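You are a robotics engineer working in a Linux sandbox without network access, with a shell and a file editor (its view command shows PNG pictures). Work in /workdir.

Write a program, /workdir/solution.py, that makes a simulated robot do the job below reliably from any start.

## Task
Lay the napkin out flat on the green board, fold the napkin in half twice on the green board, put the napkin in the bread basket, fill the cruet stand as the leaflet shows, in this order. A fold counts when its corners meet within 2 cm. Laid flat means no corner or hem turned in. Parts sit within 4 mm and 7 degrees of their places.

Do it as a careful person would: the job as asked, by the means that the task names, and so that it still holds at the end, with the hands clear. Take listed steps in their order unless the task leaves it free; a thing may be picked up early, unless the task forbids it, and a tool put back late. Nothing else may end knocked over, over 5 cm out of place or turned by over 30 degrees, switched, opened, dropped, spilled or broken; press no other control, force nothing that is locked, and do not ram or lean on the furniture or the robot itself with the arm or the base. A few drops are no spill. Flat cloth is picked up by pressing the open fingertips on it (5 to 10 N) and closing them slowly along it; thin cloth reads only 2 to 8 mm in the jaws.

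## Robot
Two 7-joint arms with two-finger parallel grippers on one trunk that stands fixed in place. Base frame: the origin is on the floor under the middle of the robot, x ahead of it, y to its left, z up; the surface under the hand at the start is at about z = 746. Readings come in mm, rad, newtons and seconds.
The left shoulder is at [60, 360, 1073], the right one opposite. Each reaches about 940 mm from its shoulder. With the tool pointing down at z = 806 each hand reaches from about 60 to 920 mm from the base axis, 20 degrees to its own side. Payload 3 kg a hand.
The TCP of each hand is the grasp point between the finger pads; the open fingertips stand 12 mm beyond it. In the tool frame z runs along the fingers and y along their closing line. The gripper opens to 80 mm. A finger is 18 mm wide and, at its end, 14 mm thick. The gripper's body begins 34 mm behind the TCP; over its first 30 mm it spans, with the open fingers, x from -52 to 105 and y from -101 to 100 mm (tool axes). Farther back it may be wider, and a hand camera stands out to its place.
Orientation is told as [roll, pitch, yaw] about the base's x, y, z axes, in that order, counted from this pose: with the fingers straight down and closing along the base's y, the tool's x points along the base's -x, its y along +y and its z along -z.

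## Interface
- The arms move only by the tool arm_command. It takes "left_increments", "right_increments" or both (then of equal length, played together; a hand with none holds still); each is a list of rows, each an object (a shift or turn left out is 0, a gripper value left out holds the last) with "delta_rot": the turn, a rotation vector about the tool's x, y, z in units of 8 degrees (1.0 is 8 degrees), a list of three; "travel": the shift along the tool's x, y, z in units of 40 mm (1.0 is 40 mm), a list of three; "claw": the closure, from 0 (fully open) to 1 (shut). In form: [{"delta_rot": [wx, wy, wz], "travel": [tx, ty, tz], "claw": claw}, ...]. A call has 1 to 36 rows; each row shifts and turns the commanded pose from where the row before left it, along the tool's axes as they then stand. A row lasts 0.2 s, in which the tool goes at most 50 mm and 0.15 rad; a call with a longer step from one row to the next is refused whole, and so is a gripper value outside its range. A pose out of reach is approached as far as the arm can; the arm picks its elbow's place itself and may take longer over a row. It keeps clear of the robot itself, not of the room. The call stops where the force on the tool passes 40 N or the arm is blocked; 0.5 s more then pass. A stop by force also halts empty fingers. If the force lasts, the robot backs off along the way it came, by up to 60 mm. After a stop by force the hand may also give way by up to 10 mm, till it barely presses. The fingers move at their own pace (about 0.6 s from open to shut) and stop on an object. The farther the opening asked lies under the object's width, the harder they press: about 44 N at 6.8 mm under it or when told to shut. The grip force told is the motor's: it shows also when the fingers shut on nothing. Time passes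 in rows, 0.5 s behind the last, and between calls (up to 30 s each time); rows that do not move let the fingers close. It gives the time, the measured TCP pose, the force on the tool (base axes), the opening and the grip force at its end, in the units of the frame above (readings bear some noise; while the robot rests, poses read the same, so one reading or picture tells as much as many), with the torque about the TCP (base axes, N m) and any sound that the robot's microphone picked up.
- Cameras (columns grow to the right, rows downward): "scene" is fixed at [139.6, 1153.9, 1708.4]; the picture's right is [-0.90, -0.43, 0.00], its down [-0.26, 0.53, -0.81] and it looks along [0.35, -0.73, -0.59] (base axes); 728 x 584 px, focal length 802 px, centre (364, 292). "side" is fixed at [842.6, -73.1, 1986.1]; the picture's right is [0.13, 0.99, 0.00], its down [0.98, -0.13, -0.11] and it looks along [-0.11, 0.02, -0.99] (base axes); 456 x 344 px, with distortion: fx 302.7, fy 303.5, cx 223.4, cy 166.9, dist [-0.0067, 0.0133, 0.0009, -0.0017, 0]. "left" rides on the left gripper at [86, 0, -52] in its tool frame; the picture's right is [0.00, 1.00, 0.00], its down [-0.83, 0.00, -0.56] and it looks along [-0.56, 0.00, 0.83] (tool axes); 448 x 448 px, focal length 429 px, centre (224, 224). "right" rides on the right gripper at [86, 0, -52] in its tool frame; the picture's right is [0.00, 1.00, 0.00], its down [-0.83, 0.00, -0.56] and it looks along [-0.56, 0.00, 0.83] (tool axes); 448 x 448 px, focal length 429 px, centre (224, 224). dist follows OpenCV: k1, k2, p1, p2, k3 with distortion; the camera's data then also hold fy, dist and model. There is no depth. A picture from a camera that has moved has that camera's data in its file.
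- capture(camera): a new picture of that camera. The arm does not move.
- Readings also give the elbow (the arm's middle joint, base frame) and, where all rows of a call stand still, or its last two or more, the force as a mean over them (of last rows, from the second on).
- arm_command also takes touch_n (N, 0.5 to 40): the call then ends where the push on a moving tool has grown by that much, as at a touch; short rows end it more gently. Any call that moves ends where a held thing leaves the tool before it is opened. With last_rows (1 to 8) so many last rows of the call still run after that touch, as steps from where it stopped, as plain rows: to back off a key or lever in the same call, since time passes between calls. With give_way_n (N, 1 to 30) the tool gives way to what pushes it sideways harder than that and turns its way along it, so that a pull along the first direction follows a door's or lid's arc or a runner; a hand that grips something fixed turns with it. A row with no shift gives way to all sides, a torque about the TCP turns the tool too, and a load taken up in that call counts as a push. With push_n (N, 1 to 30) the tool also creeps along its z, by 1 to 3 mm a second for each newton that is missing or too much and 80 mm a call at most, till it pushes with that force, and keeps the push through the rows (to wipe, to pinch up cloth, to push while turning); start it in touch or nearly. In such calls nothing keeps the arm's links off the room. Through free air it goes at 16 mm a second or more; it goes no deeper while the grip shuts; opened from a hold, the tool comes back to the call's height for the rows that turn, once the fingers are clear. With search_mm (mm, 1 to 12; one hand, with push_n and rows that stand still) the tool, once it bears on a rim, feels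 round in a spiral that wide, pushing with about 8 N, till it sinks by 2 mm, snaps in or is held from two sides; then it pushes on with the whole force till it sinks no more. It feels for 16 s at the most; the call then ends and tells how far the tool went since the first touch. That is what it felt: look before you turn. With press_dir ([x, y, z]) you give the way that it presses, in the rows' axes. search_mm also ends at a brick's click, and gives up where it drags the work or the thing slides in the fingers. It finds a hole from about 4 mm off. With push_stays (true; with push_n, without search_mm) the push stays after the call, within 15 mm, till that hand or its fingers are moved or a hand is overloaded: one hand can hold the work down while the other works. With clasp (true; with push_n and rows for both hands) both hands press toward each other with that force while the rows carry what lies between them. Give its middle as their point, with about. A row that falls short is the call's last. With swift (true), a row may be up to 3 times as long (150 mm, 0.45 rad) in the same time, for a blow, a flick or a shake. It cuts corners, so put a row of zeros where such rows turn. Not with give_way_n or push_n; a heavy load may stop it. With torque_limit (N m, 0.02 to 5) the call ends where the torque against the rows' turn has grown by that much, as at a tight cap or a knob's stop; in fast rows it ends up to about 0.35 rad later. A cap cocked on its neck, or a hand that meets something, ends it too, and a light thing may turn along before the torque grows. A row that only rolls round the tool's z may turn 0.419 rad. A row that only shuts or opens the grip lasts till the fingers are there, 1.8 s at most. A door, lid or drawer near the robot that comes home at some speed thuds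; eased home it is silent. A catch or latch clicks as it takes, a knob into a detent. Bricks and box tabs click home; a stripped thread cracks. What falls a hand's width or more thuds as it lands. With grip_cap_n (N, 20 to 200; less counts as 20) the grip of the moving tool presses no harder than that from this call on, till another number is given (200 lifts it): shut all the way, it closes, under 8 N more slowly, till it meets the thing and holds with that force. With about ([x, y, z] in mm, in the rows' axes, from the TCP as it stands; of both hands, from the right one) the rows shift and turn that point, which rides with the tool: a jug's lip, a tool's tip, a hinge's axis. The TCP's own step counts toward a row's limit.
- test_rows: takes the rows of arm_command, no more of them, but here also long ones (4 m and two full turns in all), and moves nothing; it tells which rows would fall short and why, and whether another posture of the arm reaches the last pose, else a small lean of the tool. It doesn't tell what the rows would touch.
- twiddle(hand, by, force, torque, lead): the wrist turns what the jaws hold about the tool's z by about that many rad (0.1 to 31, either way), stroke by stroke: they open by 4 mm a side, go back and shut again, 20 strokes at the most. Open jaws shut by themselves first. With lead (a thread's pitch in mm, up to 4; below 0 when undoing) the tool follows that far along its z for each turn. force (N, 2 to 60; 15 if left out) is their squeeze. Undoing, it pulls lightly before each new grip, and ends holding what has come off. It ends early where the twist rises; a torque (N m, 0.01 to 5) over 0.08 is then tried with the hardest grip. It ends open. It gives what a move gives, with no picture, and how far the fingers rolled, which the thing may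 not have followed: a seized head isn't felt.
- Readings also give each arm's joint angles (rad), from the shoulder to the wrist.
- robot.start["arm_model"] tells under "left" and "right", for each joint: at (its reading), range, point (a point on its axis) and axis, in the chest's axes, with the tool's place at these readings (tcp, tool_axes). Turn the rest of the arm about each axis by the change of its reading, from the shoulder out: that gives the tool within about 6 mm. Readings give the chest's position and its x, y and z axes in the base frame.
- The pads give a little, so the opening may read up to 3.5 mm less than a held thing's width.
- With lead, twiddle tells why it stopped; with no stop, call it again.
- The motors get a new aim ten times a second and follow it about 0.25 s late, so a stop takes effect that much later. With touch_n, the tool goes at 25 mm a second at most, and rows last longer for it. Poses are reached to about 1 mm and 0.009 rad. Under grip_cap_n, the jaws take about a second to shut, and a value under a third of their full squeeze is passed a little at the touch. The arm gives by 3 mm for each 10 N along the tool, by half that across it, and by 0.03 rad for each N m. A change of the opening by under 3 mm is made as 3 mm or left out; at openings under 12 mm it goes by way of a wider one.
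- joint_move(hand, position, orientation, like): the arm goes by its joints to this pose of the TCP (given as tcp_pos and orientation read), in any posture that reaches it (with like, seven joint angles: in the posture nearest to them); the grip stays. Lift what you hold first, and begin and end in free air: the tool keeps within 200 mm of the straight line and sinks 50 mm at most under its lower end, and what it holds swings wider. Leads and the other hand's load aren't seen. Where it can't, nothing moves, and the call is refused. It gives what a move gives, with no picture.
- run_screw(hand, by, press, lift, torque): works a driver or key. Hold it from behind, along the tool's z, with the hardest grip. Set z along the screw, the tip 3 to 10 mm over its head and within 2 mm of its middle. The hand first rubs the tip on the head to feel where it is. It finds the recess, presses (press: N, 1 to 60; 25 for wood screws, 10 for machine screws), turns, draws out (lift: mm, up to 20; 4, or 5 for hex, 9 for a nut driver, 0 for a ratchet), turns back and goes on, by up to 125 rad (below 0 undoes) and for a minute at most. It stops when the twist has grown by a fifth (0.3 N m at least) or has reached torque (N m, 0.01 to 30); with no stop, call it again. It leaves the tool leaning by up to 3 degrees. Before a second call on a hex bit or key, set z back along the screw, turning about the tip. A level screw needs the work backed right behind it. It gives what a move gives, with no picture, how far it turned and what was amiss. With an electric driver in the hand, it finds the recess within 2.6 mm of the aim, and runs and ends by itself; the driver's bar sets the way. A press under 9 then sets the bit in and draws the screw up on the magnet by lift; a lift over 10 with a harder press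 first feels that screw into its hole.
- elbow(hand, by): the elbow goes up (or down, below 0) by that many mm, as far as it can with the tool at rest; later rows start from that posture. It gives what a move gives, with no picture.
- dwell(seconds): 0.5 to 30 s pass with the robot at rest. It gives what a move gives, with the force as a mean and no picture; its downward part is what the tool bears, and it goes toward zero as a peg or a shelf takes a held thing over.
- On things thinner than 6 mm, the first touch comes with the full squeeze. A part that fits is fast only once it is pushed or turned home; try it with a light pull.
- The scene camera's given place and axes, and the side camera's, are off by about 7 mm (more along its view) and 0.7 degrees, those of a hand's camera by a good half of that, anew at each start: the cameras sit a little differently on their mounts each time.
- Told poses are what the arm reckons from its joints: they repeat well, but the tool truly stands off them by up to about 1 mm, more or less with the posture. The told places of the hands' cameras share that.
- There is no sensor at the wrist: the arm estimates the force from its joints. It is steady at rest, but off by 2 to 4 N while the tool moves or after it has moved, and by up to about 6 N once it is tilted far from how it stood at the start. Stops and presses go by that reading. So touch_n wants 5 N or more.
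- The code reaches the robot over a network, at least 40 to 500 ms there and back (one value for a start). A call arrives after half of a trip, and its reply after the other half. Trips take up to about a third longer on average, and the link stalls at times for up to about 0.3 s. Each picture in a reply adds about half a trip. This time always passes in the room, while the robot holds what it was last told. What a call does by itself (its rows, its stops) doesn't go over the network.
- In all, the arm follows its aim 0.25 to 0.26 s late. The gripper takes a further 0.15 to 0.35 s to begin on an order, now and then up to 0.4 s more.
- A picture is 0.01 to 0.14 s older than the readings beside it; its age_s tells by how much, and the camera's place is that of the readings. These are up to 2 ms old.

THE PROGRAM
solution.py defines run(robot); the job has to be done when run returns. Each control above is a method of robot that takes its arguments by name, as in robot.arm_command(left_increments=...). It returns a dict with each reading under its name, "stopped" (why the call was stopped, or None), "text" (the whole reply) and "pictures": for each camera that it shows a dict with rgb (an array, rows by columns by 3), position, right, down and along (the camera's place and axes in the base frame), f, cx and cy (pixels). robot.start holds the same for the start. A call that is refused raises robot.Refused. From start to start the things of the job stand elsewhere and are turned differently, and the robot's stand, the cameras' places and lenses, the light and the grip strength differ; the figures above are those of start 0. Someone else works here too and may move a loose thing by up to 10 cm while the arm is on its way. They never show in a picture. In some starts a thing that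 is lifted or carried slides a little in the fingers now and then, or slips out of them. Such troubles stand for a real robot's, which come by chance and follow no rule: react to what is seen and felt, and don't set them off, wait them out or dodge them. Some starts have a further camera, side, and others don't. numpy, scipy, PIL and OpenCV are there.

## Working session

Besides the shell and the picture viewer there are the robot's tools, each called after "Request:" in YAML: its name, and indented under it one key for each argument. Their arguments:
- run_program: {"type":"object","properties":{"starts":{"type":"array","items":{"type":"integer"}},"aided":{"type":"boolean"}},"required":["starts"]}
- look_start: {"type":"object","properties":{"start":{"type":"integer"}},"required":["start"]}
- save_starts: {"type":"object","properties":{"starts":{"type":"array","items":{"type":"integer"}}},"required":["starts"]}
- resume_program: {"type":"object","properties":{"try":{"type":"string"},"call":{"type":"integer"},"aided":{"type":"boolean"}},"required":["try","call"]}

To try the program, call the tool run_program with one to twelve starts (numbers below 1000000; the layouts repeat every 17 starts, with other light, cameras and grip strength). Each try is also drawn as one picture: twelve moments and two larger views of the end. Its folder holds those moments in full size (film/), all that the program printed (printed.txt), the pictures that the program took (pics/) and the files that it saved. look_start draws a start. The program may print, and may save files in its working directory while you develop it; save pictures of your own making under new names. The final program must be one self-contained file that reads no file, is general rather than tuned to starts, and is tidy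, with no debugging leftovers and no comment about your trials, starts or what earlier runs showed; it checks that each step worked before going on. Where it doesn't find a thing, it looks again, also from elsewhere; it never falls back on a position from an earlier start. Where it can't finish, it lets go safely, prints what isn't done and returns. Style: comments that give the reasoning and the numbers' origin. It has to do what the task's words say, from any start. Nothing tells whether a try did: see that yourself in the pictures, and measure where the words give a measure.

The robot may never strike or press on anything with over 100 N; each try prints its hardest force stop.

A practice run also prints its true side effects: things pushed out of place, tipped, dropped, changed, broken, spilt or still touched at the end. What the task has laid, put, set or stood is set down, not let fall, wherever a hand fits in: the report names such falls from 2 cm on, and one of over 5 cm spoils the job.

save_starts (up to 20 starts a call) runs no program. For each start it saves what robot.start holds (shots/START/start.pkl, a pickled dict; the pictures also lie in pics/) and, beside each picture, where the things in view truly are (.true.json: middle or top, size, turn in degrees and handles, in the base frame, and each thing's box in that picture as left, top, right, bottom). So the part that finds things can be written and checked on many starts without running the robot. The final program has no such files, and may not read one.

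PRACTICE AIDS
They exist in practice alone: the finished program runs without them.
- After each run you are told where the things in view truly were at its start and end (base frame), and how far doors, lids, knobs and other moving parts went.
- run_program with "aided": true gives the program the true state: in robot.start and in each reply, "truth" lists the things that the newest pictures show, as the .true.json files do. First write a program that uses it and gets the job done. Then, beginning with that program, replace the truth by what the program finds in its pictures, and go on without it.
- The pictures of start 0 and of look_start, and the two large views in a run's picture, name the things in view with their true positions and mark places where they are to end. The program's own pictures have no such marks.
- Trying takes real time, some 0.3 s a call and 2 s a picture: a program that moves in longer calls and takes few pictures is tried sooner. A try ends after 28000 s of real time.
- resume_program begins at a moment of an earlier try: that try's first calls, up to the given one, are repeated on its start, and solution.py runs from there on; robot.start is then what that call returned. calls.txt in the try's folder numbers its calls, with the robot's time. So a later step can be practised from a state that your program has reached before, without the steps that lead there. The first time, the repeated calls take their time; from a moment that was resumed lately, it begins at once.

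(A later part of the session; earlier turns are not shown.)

```bash
cd /workdir; cat src/g_handle.py src/h_then_fold.py
```

```text
# ----------------------------------------------------------------------------- handling the napkin

PINCH_OPENING = 46.0    # a shorter span of flat cloth does not buckle: the fingers just slide over it
FINGERTIP = 13.5        # the TCP's height when the fingertips rest on one layer
OVERHANG = 19.0         # of a hem over the table's edge: enough for the pads, and not drooping out of their reach


def backed(p, distance):
    """The pose drawn back along its own fingers."""
    return p - np.r_[axes(p)[:, 2] * distance, 0, 0, 0]


def reaching(hand, p):
    """The pose, leaning as far as it takes to bring the wrist neither too far from the shoulder nor too near."""
    p = p.copy()
    while -999 < reach_left(hand, p) < 15 and norm(p[4:]) < 60:
        away = p[:2] - SHOULDER[hand][:2]
        p[4:] += 3 * unit(away) * (1 if norm(away) > 450 else -1)
    return p


def by_tip(xy, z, yaw, lean, way, opening):
    """The pose that has the end of one finger's pad at a point, with the other finger toward `way`."""
    p = pose((0, 0), 0, yaw, lean)
    _, across, along = axes(p).T
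    p[:3] = np.r_[xy, z] + across * np.sign(across[:2] @ way) * opening / 2 - along * 12
    return p


class Hold:
    """How a hand holds a hem by its faces: closing along `way`, with its camera outward.

    Leaning about the closing line leaves the pads as they are; a positive `aside` draws the wrist away from the shoulder."""

    def __init__(self, hand, way, edge):
        self.way, self.edge, self.yaw, self.aside = way, edge, bearing(way) - 90 * OUTWARD[hand], 0.0
        self.aside = min((20 - reach_left(hand, self.at(edge, BOARD_Z, 35, 79))) / 2.2, 20)

    def at(self, xy, z, tilt, opening=0, wider=0.0):
        """The pose with the near fingertip at a point."""
        tip = Rotation.from_rotvec(np.r_[self.way[1], -self.way[0], 0] * tilt, degrees=True).as_matrix()
        p = pose_from(np.zeros(3), tip @ axes(pose((0, 0), 0, self.yaw, heading(self.yaw) * (wider - self.aside))), self.yaw)
        return by_tip(xy, z + abs(self.aside) / 6, p[3], p[4:], self.way, opening)


class Cloth:
    """Seeing the napkin, taking it, letting it go, smoothing it and sliding it.

    A pinch from above leaves a lasting crease and a long tail. So it serves only to pick the cloth up by its middle;
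    a hem is slid a little over the table's front edge and taken by its faces."""

    def __init__(self, worker):
        self.worker, self.board = worker, worker.board
        self.missed = []                                # where pinches have just failed
        self.place = self.board.world((-80, -350))      # where to look for the napkin first

    def see(self):
        """The napkin from above. It is searched for if it is not where it was left."""
        worker = self.worker
        self.let_go()
        worker.go({"left": REST["left"]})
        for spot in [self.place, *self.board.world([(0, 0), (-80, -350), (200, -360), (-200, -100), (200, 0)])]:
            napkin = None
            with contextlib.suppress(GiveUp):
                for _ in range(3):
                    # The fingers cover the picture's near corners, so the napkin is kept toward its far side.
                    napkin = Napkin(worker.look("right", on_level(spot - (70, 0), BOARD_Z), 550, 180), self.board)
                    snap(napkin)
                    if napkin.area:
                        self.place = (napkin.outline.min(0) + napkin.outline.max(0)) / 2
                    if not len(napkin.cut):
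                        break
                    spot = self.place + 35 * unit(napkin.cut.mean(0) - self.place) * (norm(self.place - spot) < 45)
            if napkin and napkin.area:
                return napkin
        raise GiveUp("the napkin is not to be seen")

    def feasible(self, hand, poses, opening):
        """Within reach, clear of the room, and not so far across that the forearm would bar the other arm."""
        good = (reach_left(hand, poses) > 10) & (poses[:, 1] * OUTWARD[hand] > -230)
        if good.any():
            good[good] = self.worker.clearance(poses[good], opening) > 6
        return good

    def level(self, xy, way, opening):
        """Whether both fingertips stand on one level, behind the table's edge."""
        tips = [xy + way * side * (opening / 2 + 12) for side in (1, -1)]
        return self.overhang(tips).max() < -3 and len(set(map(self.worker.surface, tips))) == 1

    def press_on(self, poses, opening, gap=3):
        """Set the fingertips on the cloth and let them settle evenly. A strong push would overshoot on its way in."""
        worker = self.worker
        stopped = (worker.go({h: backed(p, 60) for h, p in poses.items()}, opening) or
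                   worker.move({h: backed(p, gap) for h, p in poses.items()}, 15) or
                   worker.grip(poses, [opening] * (8 + gap // 2), push_n=6, give_way_n=1, grip_cap_n=20))
        if stopped:
            debug("press stopped", stopped[:70], poses)
            self.back_off(poses)
        return not stopped

    def back_off(self, hands):
        self.worker.move({h: backed(self.worker.aim[h], 55) for h in hands}, 20)

    def pinch(self, napkin):
        """Press the right hand's open fingertips on the cloth, well inside its outline, and close them along it."""
        worker, plans = self.worker, []
        opening = PINCH_OPENING + 10 * min(len(self.missed), 3)
        depth = ndimage.distance_transform_edt(napkin.mask)[::10, ::10]
        inner = depth > min(40, depth.max() - 10)
        for xy, deep in zip(napkin.plan.xy[::10, ::10][inner], depth[inner]):
            cost = sum(40 * (norm(xy - spot) < 25) for spot in self.missed) - min(deep, 70) + norm(xy - (500, -250)) / 20
            plans += [(cost + abs(wrap(yaw - 90 - 90 * len(self.missed), 180)) / 30, xy, yaw) for yaw in (0, 45, 90, 135)]
        for _, xy, yaw in sorted(plans, key=lambda plan: plan[0]):
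            p = reaching("right", pose(xy, worker.surface(xy) + FINGERTIP, yaw))
            if self.level(xy, heading(yaw + 90), opening) and self.feasible("right", p[None], opening)[0]:
                break
        else:
            raise GiveUp("the napkin lies out of reach")
        if self.press_on({"right": p}, opening, gap=14):
            worker.grip(["right"], [opening] * 2 + list(np.linspace(opening, 0, 13)[1:]) + [0] * 2, push_n=10)
            worker.held.add("right")
            debug("pinch", p, worker.width("right"))
            self.carry([{"right": raised(worker.aim["right"], 50)}], 12)
        self.missed = [] if worker.held else self.missed + [xy]

    def play(self, stations, step=30.0):
        """Carry the cloth through a list of poses if that way is clear."""
        clear = self.worker.passable({h: [station[h] for station in stations] for h in stations[0]}, 0)
        if not clear:
            debug("play no clear way", stations)
        return clear and self.carry(stations, step)

    def carry(self, stations, step):
        """Move the holding hands through a list of poses. False if one was stopped or has lost the cloth."""
        worker = self.worker
        stopped = worker.move({h: [station[h] for station in stations] for h in stations[0]}, step)
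        lost = {hand for hand in worker.held if not 0.5 < worker.width(hand) < 25}
        worker.held -= lost
        if stopped or lost:
            debug("play", str(stopped)[:60], lost, {h: worker.at(h) for h in stations[0]})
        return not stopped and not lost

    def release(self):
        """Open the hands, which are low over the table, and lift them off the cloth."""
        worker, hands = self.worker, sorted(self.worker.held)
        if hands:
            worker.grip(hands, [10, 20, 30, 40, 50, 50, 50])
            worker.held.clear()
            worker.move({h: reaching(h, raised(worker.aim[h], 60)) for h in hands}, 20)

    def let_go(self):
        """Set down anyhow whatever is still held: near the board's middle or, if there is no way there, straight below."""
        worker = self.worker
        if len(worker.held) == 1:
            worker.go({other_hand(hand): REST[other_hand(hand)] for hand in worker.held})
        if worker.held:
            apart = 125 * (len(worker.held) - 1)
            down = {h: reaching(h, pose(self.board.world((-60, OUTWARD[h] * apart - 40)), BOARD_Z + 40, -90 * OUTWARD[h])) for h in worker.held}
            if worker.route(down, 50) is None:
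                down = {h: raised(worker.aim[h], min(0.0, BOARD_Z + 50 - worker.aim[h][2])) for h in down}
            worker.go(down, step=25)
            self.place = np.mean([worker.aim[h][:2] for h in down], 0)
            self.release()

    def smooth(self, tip, outward):
        """Turn a curled corner out. Tilted, the inner finger holds the cloth while the outer one opens over the flap."""
        worker, plans = self.worker, []
        for hand, half_turns, lean, slant in itertools.product(HANDS, (-1, 0, 1), (0, 10, -10, 20, -20), (0, 12, -12, 24, -24)):
            out = heading(bearing(outward) + slant)
            heel, yaw = tip - out * 44, wrap(bearing(out) - 90, 180) + 180 * half_turns
            path = np.array([by_tip(heel, worker.surface(heel) + high + abs(lean) / 7, yaw, out * tilt + heading(yaw) * lean, out, opening + 28)
                             for high, tilt, opening in ((40, 14, 6), (6, 14, 6), (-0.5, 14, 6), (-0.5, 7, 22), (-0.5, 4, 28), (0, -3, 28))])
            if self.level(heel + out * 28, out, 28) and self.feasible(hand, path, 28).all():
                plans.append((2 * abs(lean) + abs(slant) + abs(yaw + 45 * OUTWARD[hand]) / 10 + 10 * (hand == "left"), hand, path))
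        debug("smooth", tip, len(plans), plans and min(plan[0] for plan in plans))
        if plans:
            _, hand, path = min(plans, key=lambda plan: plan[0])
            if not (worker.go({hand: path[0]}, 6) or worker.move({hand: path[1]}, 12) or
                    worker.move({hand: path[2:]}, 3.5, [6, 6, 22, 28, 28])):
                worker.wait(0.5)
            self.back_off([hand])

    def slide(self, spots, pivot, goal, turn):
        """Press on the cloth at a spot for each hand and drag it, so that `pivot` comes to `goal` and it turns round that."""
        worker, tracks = self.worker, {}
        if len(spots) == 2:
            # Two hands press with shut fingers and keep their cameras away from each other.
            line = wrap(bearing(spots["left"] - spots["right"]) - 90) + 90
            opening, yaws = 0, {"left": [line - 180], "right": [line]}
        else:
            opening, yaws = 80, {"right": [45 - turn / 2 + more for more in (0, 45, -45, 90, -90, 135)]}
        middle = np.mean(list(spots.values()), 0)
        for hand, spot in spots.items():
            for yaw in yaws[hand]:
                # Where one hand is behind the other, both lean apart to make room for their wrists.
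                track = np.array([pose(pivot + (goal - pivot) * part + rotation(turn * part) @ (spot - pivot), BOARD_Z + FINGERTIP + 1,
                                       yaw + turn * part, rotation(turn * part) @ unit(middle - spot) * (10, 0)) for part in np.linspace(0, 1, 10)])
                if hand not in tracks and self.feasible(hand, track, opening).all():
                    tracks[hand] = track
        debug("slide", pivot, goal, turn, list(tracks))
        if len(tracks) < len(spots) or not self.press_on({h: track[0] for h, track in tracks.items()}, opening):
            return False
        stopped = worker.move({h: track[1:] - track[0] + worker.aim[h] for h, track in tracks.items()}, 12, push_n=8)
        self.back_off(spots)
        self.place = goal + rotation(turn) @ (self.place - pivot)
        return not stopped

    def on_edge(self, u, v):
        return self.board.world((self.worker.table_edge + u, v))

    def overhang(self, xy):
        return self.worker.table_edge - self.board.local(xy)[..., 0]

    def at_edge(self, holds, *stations):
        """Paths for the near fingertips; a station is its distance behind the edge, its height, the tilt and the opening."""
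        return {h: [hold.at(hold.edge + heading(self.board.yaw) * u, TABLE_Z + high, tilt, opening) for u, high, tilt, opening in stations]
                for h, hold in holds.items()}

    def apart(self, poses):
        """The poses moved apart till the hands have the room that they are given on free ways."""
        gap = gap_between_arms(poses["left"], poses["right"]) if len(poses) == 2 else math.inf
        return {h: p + np.r_[heading(self.board.yaw + 90) * OUTWARD[h] * max(0.0, 30 - gap) * 0.6, 0, 0, 0, 0] for h, p in poses.items()}

    def scoop(self, spots, way):
        """Bring the near finger up under the overhanging cloth and close the far one on it. `spots` are the v's.

        Returns each hand's hold, or None."""
        worker = self.worker
        holds = {h: Hold(h, way, self.on_edge(0, v)) for h, v in spots.items()}
        # Hands at the two corners of a narrow end must lean apart by 4 degrees each, on the mean.
        close = len(spots) == 2 and spots["left"] - spots["right"] < 200
        asides = np.maximum([hold.aside for hold in holds.values()], -4 * close)
        for hold, aside in zip(holds.values(), asides - (asides.mean() + 4) * close):
            hold.aside = aside
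        along = functools.partial(self.at_edge, holds)
        # Close to the robot an upright tool is in line with the forearm, where the wrist may flip; so it comes in tilted.
        # Hands that are far apart are too near their shoulders for that, and tilt as they go down.
        first, then = (22, 22) if close or len(spots) == 1 else (0, 12)
        if worker.go(self.apart({h: path[0] for h, path in along((70, 110, first, 79)).items()}), 79):
            return None
        # The hem droops by up to 18 mm. The tilt keeps the far finger above the cloth; close to the robot
        # there is less room for it, since the gripper's body must stay above the robot's own base, also as it leans aside.
        most = max(abs(hold.aside) for hold in holds.values())
        low, tilt = (-25, 29) if self.on_edge(0, 0)[0] > 290 else (-19.5 + most / 5.5, 21 - most / 14)
        stopped = (worker.move(along((-32, 35, then, 79)), 25) or worker.move(along((-32, low, tilt, 79), (-7, low, tilt, 79)), 10) or
                   worker.move(along((-3, -9, 29, 79), (-3, 6, 29, 79)), 5) or
                   worker.move(along((1, 6, 22, 0)), 3, [79, 0]) or worker.grip(spots, [0] * 4, grip_cap_n=20))
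        debug("scoop", stopped, [worker.width(h) for h in spots], [hold.aside for hold in holds.values()],
              [worker.now[h + "_joint angles"][2:6] for h in spots])
        if not stopped and all(0.5 < worker.width(h) < 17 for h in spots):
            worker.held.update(holds)
            return holds
        self.leave_edge(holds)
        return None

    def leave_edge(self, holds):
        worker = self.worker
        worker.move(self.at_edge(holds, (-3, 10, 22, 70)), 6, [min(map(worker.width, holds)), 70])
        worker.held.clear()
        worker.move(self.at_edge(holds, (-30, 16, 20, 70), (-30, 40, 14, 70), (70, 110, 14, 70)), 15)
        worker.move(self.apart({h: worker.aim[h] for h in holds}))


# ----------------------------------------------------------------------------- folding and serving

EVEN = 0.9              # the checks of one wavy layer stretch by up to 0.6, those under a flap's edge by 3 and more
ATTEMPTS = 12


def is_folded(napkin, before):
    """Whether the outline is half of the one before, which is given by its left, near, right and far side.

    A layer that misses by 17 mm along the fold's way makes the outline longer by half of that, and wider by all of it if across."""
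    sides, (corners, along) = napkin.sides(), napkin.dents()
    longer, wider = sides[::2] - before[::2] / 2, sides[1::2] - before[1::2].max()
    if np.abs(longer).max() < 40:
        debug("folded?", longer, wider, corners, along, napkin.unevenness())
    return (along < 12 and corners.max() < 20 and np.abs(longer).max() < 8.5 and np.abs(wider).max() < 15 and
            napkin.unevenness() < EVEN)


def lies_as(napkin, before):
    """Whether the cloth has kept its shape, but for what droops over the table's edge."""
    return 0.93 < napkin.area / before.area < 1.04 and napkin.dents()[1] < 12


def unbent(quad, lengths):
    """The quad with its near corners where they would lie if they did not droop, given its left and right side."""
    far_left, near_left, near_right, far_right = quad
    return np.array([far_left, far_left + unit(near_left - far_left) * lengths[0],
                     far_right + unit(near_right - far_right) * lengths[1], far_right])


def reach_beyond(napkin, corner, way, outward):
    """How far the cloth reaches beyond a far corner's expected place, along the fold's way and outward."""
    def reach(start, along, lines):
        points = start + np.arange(-30, 22)[:, None, None] * along + lines
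        seen = napkin.plan.at(napkin.plan.seen, points).min(0) > 0.5
        return np.percentile(napkin.plan.at(napkin.mask, points).sum(0)[seen], 30) - 30 if seen.any() else 0.0
    ahead = reach(corner, way, np.arange(-30, -11, 3)[:, None] * outward)
    return np.array([ahead, reach(corner + way * ahead, outward, np.arange(-22, -7, 3)[:, None] * way)])


class Folder(Spreader):
    """Each fold takes the near edge at the table's front, with all of its layers, and lays it on the far one."""

    def fold_over(self, napkin, near, far, layers):
        """Take the overhanging hem close to its corners and lay it on the far one. Corners are given by hand."""
        worker = self.worker
        way, width = unit(sum(far[h] - near[h] for h in HANDS)), norm(near["left"] - near["right"])
        # On the strip the hands need all the room there is; its left side is the open one, where the layers may not be flush.
        inset = dict(zip(HANDS, (38, 38) if layers == 1 else (18, 12)))
        starts, ends = ({h: line[h] + (line[other_hand(h)] - line[h]) * inset[h] / width for h in HANDS} for line in (near, far))
        holds = self.scoop({h: self.board.local(xy)[1] for h, xy in starts.items()}, way)
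        if holds is None:
            return
        # What lies in the jaws reaches beyond the fingertips' place once it is let go.
        tails, wider = {h: self.overhang(xy) - 1 for h, xy in starts.items()}, 6 * (layers - 1)

        def arc(hand, angle, slack, tilt):
            """On a bow round the fold line, a little inside the cloth's length so that the lower half stays put."""
            half = (ends[hand] - starts[hand]) / 2
            along, high = heading(angle) * (norm(half) - tails[hand] - 6) * (1 - slack)
            return holds[hand].at(starts[hand] + half + unit(half) * (6 - along), BOARD_Z + 10 + high, tilt, 0, wider * min(angle / 85, 1))
        bow = [{h: arc(h, *station) for h in HANDS} for station in
               ((15, 0, 22), (35, 0.03, 20), (60, 0.05, 14), (85, 0.07, 6), (110, 0.12, 0), (135, 0.14, -5), (155, 0.1, -10))]
        self.place = np.mean([ends[h] * 0.6 + starts[h] * 0.4 for h in HANDS], 0)
        if not self.carry(bow, 18):
            # Laid back the way it came, the cloth is likely to be ready for another try.
            passed = np.argmin([norm((station["right"] - worker.aim["right"])[:3]) for station in bow])
            worker.move({h: [station[h] for station in bow[:passed][::-1]] + path for h, path in self.at_edge(holds, (0, 14, 20, 0)).items()}, 18)
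            return self.leave_edge(holds)
        # From here each camera sees a far corner. What the closing jaws have drawn in is missing there and is added to the tail.
        across = rotation(90) @ way
        moved = {h: reach_beyond(Napkin(worker.picture(h), self.board), far[h], way, across * OUTWARD[h]) -
                 reach_beyond(napkin, far[h], way, across * OUTWARD[h]) for h in HANDS}
        aside = np.clip((moved["left"][1] - moved["right"][1]) / 3, -8, 8) * across
        goals = {h: ends[h] + aside + way * (np.clip(1.5 * moved[h][0], -24, 6) - tails[h] - (4, 14)[layers - 1]) for h in HANDS}
        debug("moved", moved, tails, far)
        debug("  true", truly())
        if self.carry([{h: holds[h].at(goals[h], BOARD_Z + 14, -10, 0, wider) for h in HANDS}], 8) or worker.held:
            worker.move({h: holds[h].at(goals[h], BOARD_Z + 14, -5, 50, wider) for h in HANDS}, 5, [0, 50])
            worker.grip(HANDS, [50] * 2)
            worker.held.clear()
        worker.move(self.apart({h: raised(worker.aim[h], 50) for h in HANDS}), 20)

    def fold(self, whole, layers):
        """Fold the flat napkin, or the strip that comes of it, in half. Returns the result, or None if it must be laid flat anew."""
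        def ordered(napkin):
            # The strip's open side is the long one that faces away from the robot; it is turned to the left.
            longest = np.argsort(napkin.sides())[2:] if layers == 2 else [0]
            first = max(longest, key=lambda i: (napkin.quad[i] + napkin.quad[i - 3]) @ heading(self.board.yaw + 45))
            return np.roll(napkin.quad, -first, 0), np.roll(napkin.sides(), -first)

        # The left hand's camera must keep off the bottles; the narrow strip is best taken midway between the shoulders.
        v, leeway = (-37, 10) if layers == 1 else (np.clip(-self.board.centre[1], -95, 25), 15)
        napkin, (_, sides), failed = whole, ordered(whole), False
        for _ in range(14):
            far_left, near_left, near_right, far_right = quad = unbent(ordered(napkin)[0], sides[::2])
            hem, middle = (near_left + near_right) / 2, quad.mean(0)
            turn = wrap(self.board.yaw + 90 - bearing(near_left - near_right))
            debug("hem", self.overhang([near_left, near_right]), self.board.local(hem), turn)
            if not failed and np.abs(self.overhang([near_left, near_right]) - OVERHANG).max() < 4 and abs(self.board.local(hem)[1] - v) < leeway:
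                self.fold_over(napkin, {"left": near_left, "right": near_right}, {"left": far_left, "right": far_right}, layers)
                failed = True
            else:
                if layers == 1:
                    spots = {h: hem + rotation(self.board.yaw - turn) @ (95, 115 * OUTWARD[h]) for h in HANDS}
                    spots["left"] -= heading(self.board.yaw + 90) * max(0.0, self.board.local(spots["left"])[1] - 88)
                else:
                    spots = {h: middle + unit(middle - hem) * far for h, far in zip(HANDS, (-82, 125))}
                # A hem that has been let fall hangs straight down; drawn back onto the table, it straightens.
                goal, failed = self.on_edge(15 if failed else -OVERHANG - 2, v), False
                if not self.slide(spots, middle, goal + rotation(turn) @ (middle - hem), turn):
                    return None
            napkin = self.see()
            if is_folded(napkin, sides):
                return napkin
            if not lies_as(napkin, whole):
                return None
        return None

    def lower_into_basket(self, length, reach):
        """The packet hangs `length` below the fingertips; laid along a diagonal, its tip lies `reach` beyond the middle."""
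        worker, basket, plans = self.worker, self.worker.basket, []
        stations = ((reach - 35, length + 55, 35), (reach - 35, length - 5, 35), (reach - 60, length - 30, 35),
                    (reach - 0.55 * length, 0.62 * length, 30), (reach - 0.85 * length, 0.27 * length, 18), (reach - length + 3, 16, 10))
        for quarter in range(-2, 2):
            way, yaw = heading(basket.yaw + 45 + 90 * quarter), basket.yaw + 135 + 90 * quarter
            leans = [reaching("right", by_tip(basket.centre + way * far, BASKET_Z + high, yaw, way * tilt, way, 0))[4:] for far, high, tilt in stations]
            path = [by_tip(basket.centre + way * far, BASKET_Z + high, yaw, lean, way, 0) for (far, high, _), lean in zip(stations, leans)]
            path.append(by_tip(basket.centre + way * (reach - length - 10), BASKET_Z + 16, yaw, leans[-1] - way * 2, way, 34))
            if reach_left("right", np.array(path)).min() > 4 and worker.clearance(np.array(path), 0).min() > 4:
                plans.append((sum(map(norm, leans)) + abs(yaw - 90) / 10, path))
        debug("basket plans", [plan[0] for plan in plans])
        if not plans:
            raise GiveUp("the hand does not reach into the bread basket")
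        over, *down, opened_up = min(plans, key=lambda plan: plan[0])[1]
        if self.play([{"right": over}], 25) and self.play([{"right": p} for p in down], 13):
            worker.move({"right": opened_up}, 4, [0, 34])
            worker.grip(["right"], [34] * 3)
            worker.held.clear()
            worker.move({"right": reaching("right", raised(worker.aim["right"], 70))}, 15)
        self.place = worker.aim["right"][:2]

    def serve(self, folded):
        """Take the packet by the corner where its four layers end, and lay it in the basket. True once it is seen there."""
        worker, packet, loose = self.worker, folded, heading(self.board.yaw + 45)
        for _ in range(8):
            middle = packet.quad.mean(0)
            tip = max(packet.quad, key=lambda corner: (corner - middle) @ loose)
            turn, reach, loose = wrap(self.board.yaw + 180 - bearing(tip - middle)), norm(tip - middle), -heading(self.board.yaw)
            if abs(turn) < 7 and abs(self.overhang(tip) - 32) < 6:
                v, length = self.board.local(tip)[1], 2 * reach - self.overhang(tip) + 4
                if holds := self.scoop({"right": v}, heading(self.board.yaw)):
                    lift = ((5, 44, 15), (50, 134, 10), (110, length + 55, 10))
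                    if self.carry([{"right": holds["right"].at(self.on_edge(u, v), BOARD_Z + high, tilt)} for u, high, tilt in lift], 20):
                        self.lower_into_basket(length, reach + 9)
            else:
                if not self.slide({"right": middle}, middle, self.on_edge(reach - 32, -60), turn * 1.02):
                    return False
                worker.locate_basket()
            packet = self.see()
            worker.basket = find_basket(packet.plan.view) or worker.basket
            debug("in basket", worker.basket.local(packet.quad.mean(0)), packet.sides(), packet.unevenness())
            if worker.basket.covers(packet.outline, -4).all():
                return np.abs(packet.sides() - SIDE / 2).max() < 22 and packet.unevenness() < EVEN
            if not lies_as(packet, folded):
                return False
        return False

    def fold_and_serve(self):
        """Whatever slips or misses its mark, the napkin is laid flat again and the steps are made anew."""
        for _ in range(ATTEMPTS):
            strip = self.fold(self.lay_flat(), 1)
            packet = strip and self.fold(strip, 2)
            if packet and self.serve(packet):
                return
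        raise GiveUp("the napkin does not lie folded in the basket")
```

```bash
cd /workdir; cat src/f_napkin.py src/f_shape.py src/z_main.py dev/dbg.py
```

```text
# ----------------------------------------------------------------------------- seeing the napkin

SIDE = 334.0            # the napkin is a square of 22 checks and a narrow stripe along each hem
CHECK = 14.7


class Napkin:
    """The cloth as one picture from above shows it."""

    def __init__(self, view, board):
        self.plan = plan = Plan(view, view.locate(view.centre, BOARD_Z), 360, BOARD_Z + 1)
        self.pink = cv2.GaussianBlur(pinkness(plan.rgb), (0, 0), 0.8)
        on_board = board.covers(plan.xy, -4)
        # Left of the board stand red bottles. White checks are closed over where they look like the table.
        allowed = plan.seen & (board.local(plan.xy)[..., 1] < board.half[1] + 5)
        coloured = opened((self.pink > 0.14) & allowed, 1)
        plain = on_board & (self.pink > -0.25) & allowed
        cloth = opened(np.where(on_board, closed(plain, 2), closed(coloured | plain, 11)), 3)
        labels, count = ndimage.label(cloth)
        reds = np.bincount(labels[cloth & (self.pink > 0.5)], minlength=count + 1)
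        self.mask = ndimage.binary_fill_holes(labels == np.argmax(reds)) & (reds.max() > 300)
        self.area = float(self.mask.sum())
        self.cut = plan.xy[self.mask & grown(~plan.seen, 3)]    # where the view ends before the cloth does
        if self.area:
            contour = max(cv2.findContours(self.mask.astype(np.uint8), cv2.RETR_EXTERNAL, cv2.CHAIN_APPROX_NONE)[0], key=len)
            self.outline = contour[:, 0] + plan.origin
            self.box = enclosing_block(self.outline, BOARD_Z)

    def quad(self):
        """Where lines fitted to the outline's four sides meet: far left, near left, near right and far right."""
        local, lines = self.box.local(self.outline) / self.box.half, []
        for axis, sign in ((1, 1), (0, -1), (1, -1), (0, 1)):
            side = self.outline[(sign * local[:, axis] > 0.6) & (np.abs(local[:, 1 - axis]) < 0.75)]
            if len(side) < 40:
                return self.box.corners()
            dx, dy, x, y = cv2.fitLine(side.astype(np.float32), cv2.DIST_HUBER, 0, 0.01, 0.01).ravel()
            lines.append((-dy, dx, y * dx - x * dy))
        lines = np.array(lines, float)
        return np.array([np.linalg.lstsq(lines[[i - 1, i], :2], lines[[i - 1, i], 2], rcond=None)[0] for i in range(4)])

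    def nearest(self, point):
        return self.outline[np.argmin(np.linalg.norm(self.outline - point, axis=1))]

    def inside(self, point, margin):
        """The nearest place that has cloth all round it for that far, or for as far as there is any."""
        depth = ndimage.distance_transform_edt(self.mask)
        places = self.plan.xy[depth >= min(margin, depth.max())]
        return places[np.argmin(np.linalg.norm(places - point, axis=1))]

    def edge(self, facing):
        """The left and the right end of what lies within 15 mm of a ruler that is pushed against the cloth along a bearing."""
        ahead, aside = (self.outline @ rotation(facing)).T
        touching = aside[ahead < ahead.min() + 15]
        return np.array([[ahead.min(), touching.max()], [ahead.min(), touching.min()]]) @ rotation(facing).T

    def gap_to_outline(self, points):
        return np.linalg.norm(np.asarray(points)[..., None, :] - self.outline, axis=-1).min(-1)

    def sides(self):
        """The lengths of the quad's left, near, right and far side."""
        return np.linalg.norm(self.quad - np.roll(self.quad, -1, 0), axis=1)

    def dents(self):
        """How far the outline stays from each of the quad's corners, and from its sides at the worst place."""
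        along = np.linspace(self.quad, np.roll(self.quad, 1, 0), 12)[2:-2]
        return self.gap_to_outline(self.quad), self.gap_to_outline(along).max()

    def unevenness(self):
        """The worst local stretch of the checks inside the quad. A flap that lies on top breaks their even run."""
        along = np.stack(np.meshgrid(*[np.arange(7, side - 7, 2.0) for side in (self.sides()[::2].mean(), self.sides()[1::2].mean())]))
        s, t = (along / (along.max((1, 2), keepdims=True) + 8))[..., None]
        a, b, c, d = self.quad
        values = self.plan.at(self.pink, (a + (b - a) * s) * (1 - t) + (d + (c - d) * s) * t)
        values -= ndimage.gaussian_filter(values, 8)
        waves = ndimage.gaussian_filter(values * np.exp(-1j * math.pi / CHECK * along), (0, 5, 5), mode="constant")[:, 4:-4, 4:-4]
        slips = [np.angle(shifted / waves[:, 1:, 1:]) for shifted in (waves[:, :-1, 1:], waves[:, 1:, :-1])]
        return float(np.hypot(*slips).max()) / 2 * CHECK / math.pi

    def lies_open(self):
        """No hem is turned in, which would shorten two sides by at least a check."""
        return self.area > 0.94 * SIDE ** 2 and self.sides().min() > SIDE - 11 and self.dents()[1] < 12


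STATION = np.array([550.0, 0.0])    # where the cloth is hung up, midway between the shoulders
HANG_Z = 1325.0                     # as high as an upright hand gets there; the cloth's diagonal hangs clear from it
HORIZON = 900.0                     # lower down the bottles show behind the hanging cloth


def at_station(view):
    """Where each pixel's ray passes the station."""
    rays, home = view.rays(np.stack(np.indices(view.seen.shape)[::-1], -1)), STATION - view.position[:2]
    return view.position + rays * (norm(home) / (rays[..., :2] @ unit(home)))[..., None]


def hanging_outline(view, empty):
    """What is pinker than in the same view without the cloth, or much darker. Checks that are neither are closed over."""
    now, then = (cv2.GaussianBlur(v.rgb.astype(np.float32), (0, 0), 1) for v in (view, empty))
    places = at_station(view)
    near = (np.linalg.norm(places[..., :2] - STATION, axis=-1) < 150) & (places[..., 2] > HORIZON) & view.seen
    # The camera sets its exposure anew; the least of some neighbours forgives a pixel's shift.
    darker = np.log((cv2.erode(then.mean(-1), disc(1)) + 12) / (now.mean(-1) + 12))
    darker -= np.median(darker[~near & (then.max(-1) < 240)])
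    pinker = pinkness(now) - cv2.dilate(pinkness(then), disc(1))
    changed = near & ((darker > 0.3) | opened(pinker > 0.12, 1))
    red = changed & (pinker > 0.3)
    changed &= grown(red, 40)
    labels, count = ndimage.label(closed(changed, 14))
    reds = np.bincount(labels[red], minlength=count + 1)
    return ndimage.binary_fill_holes(labels == np.argmax(reds)) & (reds.max() > 100)


class Drape:
    """The shape of the hanging cloth, carved out of the outlines that it shows while the holding hand turns it.

    `points` are the middles of 4 mm cubes, round the holder's axis and as they would stand with its yaw at 0."""

    def __init__(self, sights):
        ticks = np.arange(-140.0, 141, 4)
        points = np.stack(np.meshgrid(ticks, ticks, np.arange(HORIZON, HORIZON + 270, 4)), -1).reshape(-1, 3)
        # The cloth sways a little from one picture to the next, so each outline is given 3 mm more.
        misses = sum(sample(grown(outline, 4), view.project(self.turned(points, yaw))) < 0.5 for view, outline, yaw in sights)
        self.points = points[misses == 0]
        # A tip may be lost in the one view that sees it edge-on.
        self.with_tips = points[misses <= 1]

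    @staticmethod
    def turned(points, yaw):
        return np.concatenate([STATION + points[..., :2] @ rotation(yaw).T, points[..., 2:]], -1)

    def lag(self, view, outline, yaw):
        """By how many degrees the cloth stands turned against the hand in this view."""
        seen = grown(outline, 4)[::8, ::8]

        def misfit(more):
            pixels = np.clip((view.project(self.turned(self.points, yaw + more)) / 8).round().astype(int), 0, len(seen) - 1)
            expected = np.zeros_like(seen)
            expected[pixels[:, 1], pixels[:, 0]] = True
            return (expected ^ seen).sum() + abs(more) / 2
        return min(range(-36, 37, 3), key=misfit)

    def tip(self):
        points = self.with_tips
        lowest = points[points[:, 2] <= np.sort(points[:, 2])[3]]
        return np.median(lowest, 0)

    def bite(self, way, lowest):
        """Where level fingers that come along a bearing take the lowest tip, or else the fold that stands out toward them.

        Returns that point, 20 mm above the cloth's end, and how thick the cloth is there across the fingers."""
        points = self.with_tips if lowest else self.points
        along, across = (points[:, :2] @ rotation(way)).T
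        end = self.tip() if lowest else points[np.argmin(np.c_[along, points[:, 2]] @ heading(25))]
        depth, level = end[:2] @ heading(way) + (-3 if lowest else 26), end[2] + 22
        taken = across[(np.abs(points[:, 2] - level) < 7) & (along < depth + 10) & (np.linalg.norm(points[:, :2] - end[:2], axis=1) < 70)]
        if not len(taken):
            return end, math.inf
        aside = end[:2] @ heading(way + 90) if lowest else (taken.min() + taken.max()) / 2
        return np.r_[rotation(way) @ (depth, aside), level], 2 * np.abs(taken - aside).max()


# ----------------------------------------------------------------------------- the job

def withdraw(worker):
    """Open the hands, which hold nothing aloft by now, and take them away from the work."""
    for hand in HANDS:
        with contextlib.suppress(worker.robot.Refused):
            worker.grip([hand], [max(worker.width(hand), 40)] * 3)
            worker.held.discard(hand)
            if worker.go({hand: REST[hand]}):
                worker.move({hand: reaching(hand, raised(worker.aim[hand], 100))}, 20)


def run(robot):
    worker = Worker(robot)
    open_steps = ["the napkin is not folded and in the bread basket", "the cruet stand is not filled"]
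    try:
        worker.survey()
        worker.locate_basket()
        worker.feel_table_edge()
        Folder(worker).fold_and_serve()
        del open_steps[0]
        Cruets(worker).fill()
        del open_steps[0]
    except (GiveUp, robot.Refused) as reason:
        print(f"Not done: {'; '.join(open_steps)}. Reason: {reason}")
    withdraw(worker)

import pickle, time, os
def nap(r,tag=''):
    for t in r.get('truth',[]):
        if t['name']=='napkin':
            print('   NAP',tag,np.array(t['own_corners']).astype(int).tolist(),t['lies_open'],t['top_z']); return np.array(t['own_corners'])
def truth(r,name):
    return next((t for t in r.get('truth',[]) if t['name']==name),None)
class Logged:
    def __init__(s,robot,verbose=True):
        s.r=robot; s.start=robot.start; s.Refused=robot.Refused; s.v=verbose; s.n=0; ARMM.extend([robot.start['arm_model']] if 'arm_model' in robot.start else [])
    def __getattr__(s,name):
        f=getattr(s.r,name)
        def call(**k):
            r=f(**k); s.n+=1; s.last=r
            if name=='arm_command' and s.v:
                hs=[h for h in HANDS if h+'_increments' in k]
                print('  #%d t=%.0f'%(s.n,r['time']),*['%s %s F%s w%.1f'%(h[0],r[h+'_tcp_pos'],r[h+'_ft_force'],r[h+'_grip_width']) for h in hs],{a:b for a,b in k.items() if 'incr' not in a} or '',(r['stopped'] or '')[:110])
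            if name=='arm_command' and (r['stopped'] and 'as much as was asked' not in r['stopped'] or 'short' in r['text'] or 'reach' in r['text']):
                debug('  !!',s.n,(r['stopped'] or '').replace('(the readings are from after the stop)','').split(';')[0][11:],[l[:5]+l[l.find('(row'):][:60] for l in r['text'].split('\n') if 'out of reach' in l],'sw',[swivel(r,h) for h in HANDS])
            return r
        return call

def _fmt(x):
    if isinstance(x,dict): return '{'+' '.join('%s:%s'%(k,_fmt(v)) for k,v in x.items())+'}'
    if isinstance(x,(np.ndarray,list,tuple)): return '['+' '.join(_fmt(v) for v in x)+']'
    if isinstance(x,(float,np.floating)): return ('%.2f'%x if abs(x)<3 else '%.1f'%x if abs(x)<30 else '%.0f'%x)
    return str(x)
LOG=[]
def debug(*a):
    line=' '.join(_fmt(x) for x in a); LOG.append(line)
    with open('debug.txt','a') as f: f.write(line+'\n')
OFFSET=np.zeros(2)
SNAP=[0]; ROBOT=[]
def snap(N,C=None):
    im=np.clip(N.plan.rgb*1.1,0,255).astype(np.uint8).copy(); o=N.plan.origin; I=lambda p:tuple(np.round(p-o).astype(int).tolist())
    if C is None: SNAP[0]+=1
    m=(360,360)
    if N.area:
        cv2.polylines(im,[(N.outline-o).round().astype(np.int32)],True,(0,255,255),1)
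        m=np.clip(((N.outline.min(0)+N.outline.max(0))/2-o).astype(int),240,480)
    t=ROBOT and truth(ROBOT[0].last,'napkin')
    if t:
        for k in t['own_corners']: cv2.circle(im,I(N.plan.view.locate(N.plan.view.project(k),747)),5,(0,60,255),2)
        if C is None: debug('  snap',SNAP[0],'#%d'%ROBOT[0].n,t['lies_open'],np.array(t['own_corners']),t['top_z'])
    cv2.imwrite('n%02d.png'%SNAP[0],im[m[1]-240:m[1]+240,m[0]-240:m[0]+240,::-1])

def wrist_of(r,h):
    M=ARMM[0][h]; q=np.array(r[h+'_joint angles'])-M['at']; p=np.array(M['point'][5],float)
    for j in (3,2,1,0): o=np.array(M['point'][j]); p=o+Rotation.from_rotvec(np.array(M['axis'][j])*q[j]).apply(p-o)
    return p+[0,0,1073.]
ARMM=[]
def swivel(r,h):
    if not ARMM: return 0
    a=unit(wrist_of(r,h)-SHOULDER[h]); e=np.array(r[h+'_elbow'])-SHOULDER[h]; side=unit(np.cross([0,0,1.],a)); up=np.cross(a,side)
    return round(math.degrees(math.atan2(e@side*OUTWARD[h],e@up)))
def truly():
    t=truth(ROBOT[0].capture(camera='scene'),'napkin'); return np.array(t['own_corners']) if t else None
def peek(): ROBOT[0].capture(camera='scene')
```

```bash
cd /workdir; cat src/a_motion.py src/b_camera.py
```

```text
import contextlib
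import copy
import functools
import itertools
import math

import cv2
import numpy as np
from scipy import ndimage, optimize, signal
from scipy.spatial.transform import Rotation

HANDS = ("left", "right")
OUTWARD = {"left": 1, "right": -1}


class GiveUp(Exception):
    """A step cannot be finished."""


def other_hand(hand):
    return HANDS[hand == "left"]


def unit(v):
    v = np.asarray(v, float)
    return v / max(np.linalg.norm(v), 1e-9)


def heading(degrees):
    return np.array([math.cos(math.radians(degrees)), math.sin(math.radians(degrees))])


def bearing(v):
    return math.degrees(math.atan2(v[1], v[0]))


def wrap(degrees, period=360.0):
    return (degrees + period / 2) % period - period / 2


def norm(v):
    return float(np.linalg.norm(v))


# ----------------------------------------------------------------------------- poses
# A pose is (x, y, z, yaw, lean_x, lean_y) in mm and degrees. The tool is turned by yaw
# about the vertical and then tipped so that its fingers point along the lean vector.
# Yaw is never wrapped, so a straight blend of two poses stays inside the wrist's range.

TOOL_DOWN = np.diag([-1.0, 1.0, -1.0])


def pose(xy, z, yaw=0.0, lean=(0.0, 0.0)):
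    return np.array([xy[0], xy[1], z, yaw, lean[0], lean[1]], float)


def raised(p, dz):
    return p + [0, 0, dz, 0, 0, 0]


def blend(path, at):
    """Poses between the waypoints of a path; whole numbers are the waypoints themselves."""
    return np.column_stack([np.interp(at, np.arange(len(path)), column) for column in np.transpose(path)])


def axes(p):
    """The tool's axes as columns, for one pose or for an array of poses."""
    p = np.asarray(p, float)
    zero = np.zeros_like(p[..., 0])
    tip = Rotation.from_rotvec(np.stack([p[..., 5], -p[..., 4], zero], -1), degrees=True)
    turn = Rotation.from_rotvec(np.stack([zero, zero, p[..., 3]], -1), degrees=True)
    return (tip * turn).as_matrix() @ TOOL_DOWN


def pose_from(position, tool_axes, near_yaw):
    z = tool_axes[:, 2]
    lean = unit(z[:2]) * math.degrees(math.atan2(norm(z[:2]), -z[2]))
    turn = axes(pose((0, 0), 0, 0, lean)).T @ tool_axes
    yaw = -math.degrees(math.atan2(turn[1, 0], turn[0, 0]))
    return pose(position, position[2], near_yaw + wrap(yaw - near_yaw), lean)


class Arms:
    """Turns waypoints into rows and keeps track of where the hands were sent."""

    def __init__(self, robot):
        self.robot = robot
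        self.now = robot.start
        self.aim = {}
        for hand in HANDS:
            shoulder, *_, wrist = self.now[hand + "_joint angles"]
            self.aim[hand] = pose((0, 0), 0, math.degrees(wrist - shoulder) * (1 if hand == "left" else -1))
            self.aim[hand] = self.at(hand)

    def tool_axes(self, hand):
        return Rotation.from_euler("xyz", self.now[hand + "_orientation"]).as_matrix() @ TOOL_DOWN

    def at(self, hand):
        return pose_from(self.now[hand + "_tcp_pos"], self.tool_axes(hand), self.aim[hand][3])

    def width(self, hand):
        return self.now[hand + "_grip_width"]

    def force(self, hand):
        return np.array(self.now[hand + "_ft_force"], float)

    def send(self, rows, **options):
        self.now = self.robot.arm_command(**{h + "_increments": r for h, r in rows.items()}, **options)
        return self.now["stopped"]

    def resync(self, hand):
        """After a stop the commanded pose is unknown: the arm gives 0.3 mm per N along the tool."""
        self.aim[hand] = raised(self.at(hand), -0.3 * max(self.force(hand)[2], 0.0))

    def move(self, paths, step=45.0, opening=None, **options):
        """Play one waypoint or a list of them for each hand, in step. Returns why it stopped, or None.

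        The opening is one value, or a list with one for the start and one for each waypoint."""
        paths = {h: np.vstack([self.aim[h], p]) for h, p in paths.items()}
        legs = np.array([np.diff(p, axis=0) for p in paths.values()])
        turn = np.abs(legs[..., 3]) + np.linalg.norm(legs[..., 4:], axis=-1)
        # A row may turn 8.6 degrees; slow moves turn more slowly too.
        cost = np.maximum(np.linalg.norm(legs[..., :3], axis=-1) / step, turn / min(8.0, 2 + step / 5)).max(0)
        if np.all(np.abs(legs[..., [0, 1, 2, 4, 5]]) < 1e-6) and step >= 45:
            cost = turn.max(0) / 22
        stations = np.r_[0, np.cumsum(np.maximum(cost, 1e-6))]
        times = np.linspace(0, stations[-1], math.ceil(stations[-1] - 1e-9) + 1)
        # The jaws follow their orders about 0.3 s later than the arm does, so they get them a row and a half sooner.
        claws = [{}] * len(times) if opening is None else [
            {"claw": 1 - w / 80} for w in np.interp(times + 1.5, stations, np.broadcast_to(opening, len(stations)))]
        tracks, rows = {}, {}
        for hand, path in paths.items():
            track = blend(path, np.interp(times, stations, np.arange(len(path))))
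            frames = axes(track)
            back = frames[:-1].transpose(0, 2, 1)
            shifts = np.einsum("nij,nj->ni", back, np.diff(track[:, :3], axis=0)) / 40
            turns = Rotation.from_matrix(back @ frames[1:]).as_rotvec(degrees=True) / 8
            tracks[hand] = track
            rows[hand] = [{"travel": s.tolist(), "delta_rot": t.tolist(), **c} for s, t, c in zip(shifts, turns, claws[1:])]
        for first in range(0, len(times) - 1, 36):
            stopped = self.send({h: r[first:first + 36] for h, r in rows.items()}, **options)
            for hand, track in tracks.items():
                self.aim[hand] = track[min(first + 36, len(times) - 1)]
                miss = self.at(hand) - self.aim[hand]
                if norm(miss[:3]) > 12 or norm(miss[3:]) > 4:
                    stopped = stopped or f"the {hand} hand fell short by {norm(miss[:3]):.0f} mm"
            for hand in tracks:
                miss = self.at(hand) - self.aim[hand]
                if stopped or "push_n" in options:
                    self.resync(hand)
                elif norm(self.force(hand)) < 4.5 and (norm(miss[:3]) > 1.6 or norm(miss[3:]) > 0.8):
                    self.aim[hand] = self.at(hand)
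            if stopped:
                return stopped
        return None

    def grip(self, hands, openings, **options):
        """Drive the jaws through a list of openings (mm) with the tools at rest."""
        stopped = self.send({h: [{"claw": 1 - w / 80} for w in openings] for h in hands}, **options)
        if stopped or "push_n" in options:
            for hand in hands:
                self.resync(hand)
        return stopped

    def wait(self, seconds):
        self.now = self.robot.dwell(seconds=seconds)


# ----------------------------------------------------------------------------- cameras

CAMERA_AT = np.array([86.0, 0.0, -52.0])    # on the hand, in tool axes
CAMERA_TILT = 34.3                          # degrees between its view and the fingers


def camera_pose(target, distance, yaw, slant=0.0):
    """The pose that sees a point from that far, from straight above or slanted forward by some degrees."""
    p = pose((0, 0), 0, yaw, heading(yaw) * (slant - CAMERA_TILT))
    along = np.r_[heading(yaw) * math.sin(math.radians(slant)), -math.cos(math.radians(slant))]
    p[:3] = np.asarray(target, float) - along * distance - axes(p) @ CAMERA_AT
    return p


def on_level(xy, z):
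    xy = np.asarray(xy, float)
    return np.concatenate([xy, np.broadcast_to(z, xy.shape[:-1])[..., None]], -1)


def sample(image, pixels):
    """Bilinear values of an image at an array of (column, row) places."""
    where = [pixels[..., 1], pixels[..., 0]]
    if image.ndim == 2:
        return ndimage.map_coordinates(image.astype(np.float32), where, order=1, mode="nearest")
    return np.stack([sample(image[..., k], pixels) for k in range(image.shape[2])], -1)


def redness(rgb):
    """About -0.2 on the board, 0.1 on the table and on white checks, 0.55 on red checks."""
    rgb = np.asarray(rgb, np.float32)
    return (rgb[..., 0] - rgb[..., 1]) / (rgb[..., 0] + rgb[..., 1] + 8)


def pinkness(rgb):
    """Free of shading and nearly of colour cast: -0.6 on the board, 0 on the table, 0.2 on pink and 0.9 on red checks."""
    return np.log(np.maximum(rgb, 0, dtype=np.float32) + 12) @ np.array([1, -2, 1], np.float32)


def is_green(rgb):
    """The board's green; the oil is a yellow green with as much red in it as green."""
    rgb = np.asarray(rgb, np.float32)
    return (redness(rgb) < -0.09) & (rgb[..., 2] > 0.4 * rgb[..., 1]) & (rgb[..., 2] < 0.97 * rgb[..., 1])


def disc(radius):
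    size = 2 * round(radius) + 1
    return cv2.getStructuringElement(cv2.MORPH_ELLIPSE, (size, size))


def opened(mask, radius):
    return cv2.morphologyEx(mask.astype(np.uint8), cv2.MORPH_OPEN, disc(radius)) > 0


def closed(mask, radius):
    return cv2.morphologyEx(mask.astype(np.uint8), cv2.MORPH_CLOSE, disc(radius)) > 0


def grown(mask, radius):
    return cv2.dilate(mask.astype(np.uint8), disc(radius)) > 0


def largest(mask):
    labels, count = ndimage.label(mask)
    return labels == 1 + np.argmax(np.bincount(labels.ravel())[1:]) if count else mask


class View:
    """A picture with its pinhole camera. `seen` leaves out what the hand's own fingers cover."""

    def __init__(self, picture, mount=np.zeros(6), opening=None):
        self.rgb = np.asarray(picture["rgb"])
        self.focal = picture["f"]
        self.centre = np.array([picture["cx"], picture["cy"]]) - 0.5
        self.told_position = np.array(picture["position"], float)
        self.told_frame = np.column_stack([picture[k] for k in ("right", "down", "along")])
        self.correct(mount)
        self.seen = np.ones(self.rgb.shape[:2], bool)
        if opening is not None:
            # The fingertips are about 100 mm from the lens and show below row 335 of 448.
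            rows, columns = np.indices(self.seen.shape)
            aside = np.abs(columns - self.centre[0]) / self.focal * 100 - opening / 2
            self.seen = (rows < 0.72 * len(rows)) | (aside < -12) | (aside > 30)

    def correct(self, mount):
        """Apply the mount's error: a shift (mm) and a turn (degrees), both in the camera's own axes."""
        self.position = self.told_position + self.told_frame @ mount[:3]
        self.frame = self.told_frame @ Rotation.from_rotvec(mount[3:], degrees=True).as_matrix()

    def project(self, points):
        local = (np.asarray(points, float) - self.position) @ self.frame
        return local[..., :2] / np.maximum(local[..., 2:], 1e-3) * self.focal + self.centre

    def rays(self, pixels):
        flat = (np.asarray(pixels, float) - self.centre) / self.focal
        return np.concatenate([flat, np.ones_like(flat[..., :1])], -1) @ self.frame.T

    def locate(self, pixels, z):
        """Where the pixels' rays meet a level."""
        rays = self.rays(pixels)
        return (self.position + rays * ((z - self.position[2]) / np.minimum(rays[..., 2:], -1e-3)))[..., :2]

    def shows(self, points):
        pixels = np.round(self.project(points)).astype(int)
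        inner = np.clip(pixels, 1, np.array(self.seen.shape[::-1]) - 2)
        return (inner == pixels).all(-1) & self.seen[inner[..., 1], inner[..., 0]]

    def hide(self, points):
        """Leave out what a solid with these corner points covers."""
        points = np.asarray(points, float)
        depth = (points - self.position) @ self.frame[:, 2] - 30
        ahead, behind = points[depth > 0], points[depth <= 0]
        if not len(ahead):
            return
        # What reaches behind the lens is cut off just before it.
        part = (depth[depth > 0, None] / (depth[depth > 0, None] - depth[depth <= 0]))[..., None]
        points = np.vstack([ahead, (ahead[:, None] + part * (behind - ahead[:, None])).reshape(-1, 3)])
        cover = np.zeros(self.seen.shape, np.uint8)
        cv2.fillConvexPoly(cover, cv2.convexHull(self.project(points).round().astype(np.int32)), 1)
        self.seen = self.seen & ~grown(cover, 2)

    def colours(self, points):
        return sample(self.rgb, self.project(points))


class Plan:
    """One level of a view, redrawn from straight above: columns along x, rows along y, `scale` pixels a mm."""

    def __init__(self, view, centre, half, z, scale=1.0):
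        self.view, self.origin, self.scale = view, np.subtract(centre, half), scale
        rows, columns = np.indices((round(2 * half * scale),) * 2)
        self.xy = self.origin + np.stack([columns, rows], -1) / scale
        points = on_level(self.xy, z)
        self.rgb = cv2.remap(view.rgb, view.project(points).astype(np.float32), None, cv2.INTER_CUBIC,
                             borderMode=cv2.BORDER_REPLICATE).astype(np.float32)
        self.seen = view.shows(points)

    def at(self, image, xy):
        return sample(image, (np.asarray(xy, float) - self.origin) * self.scale)
```

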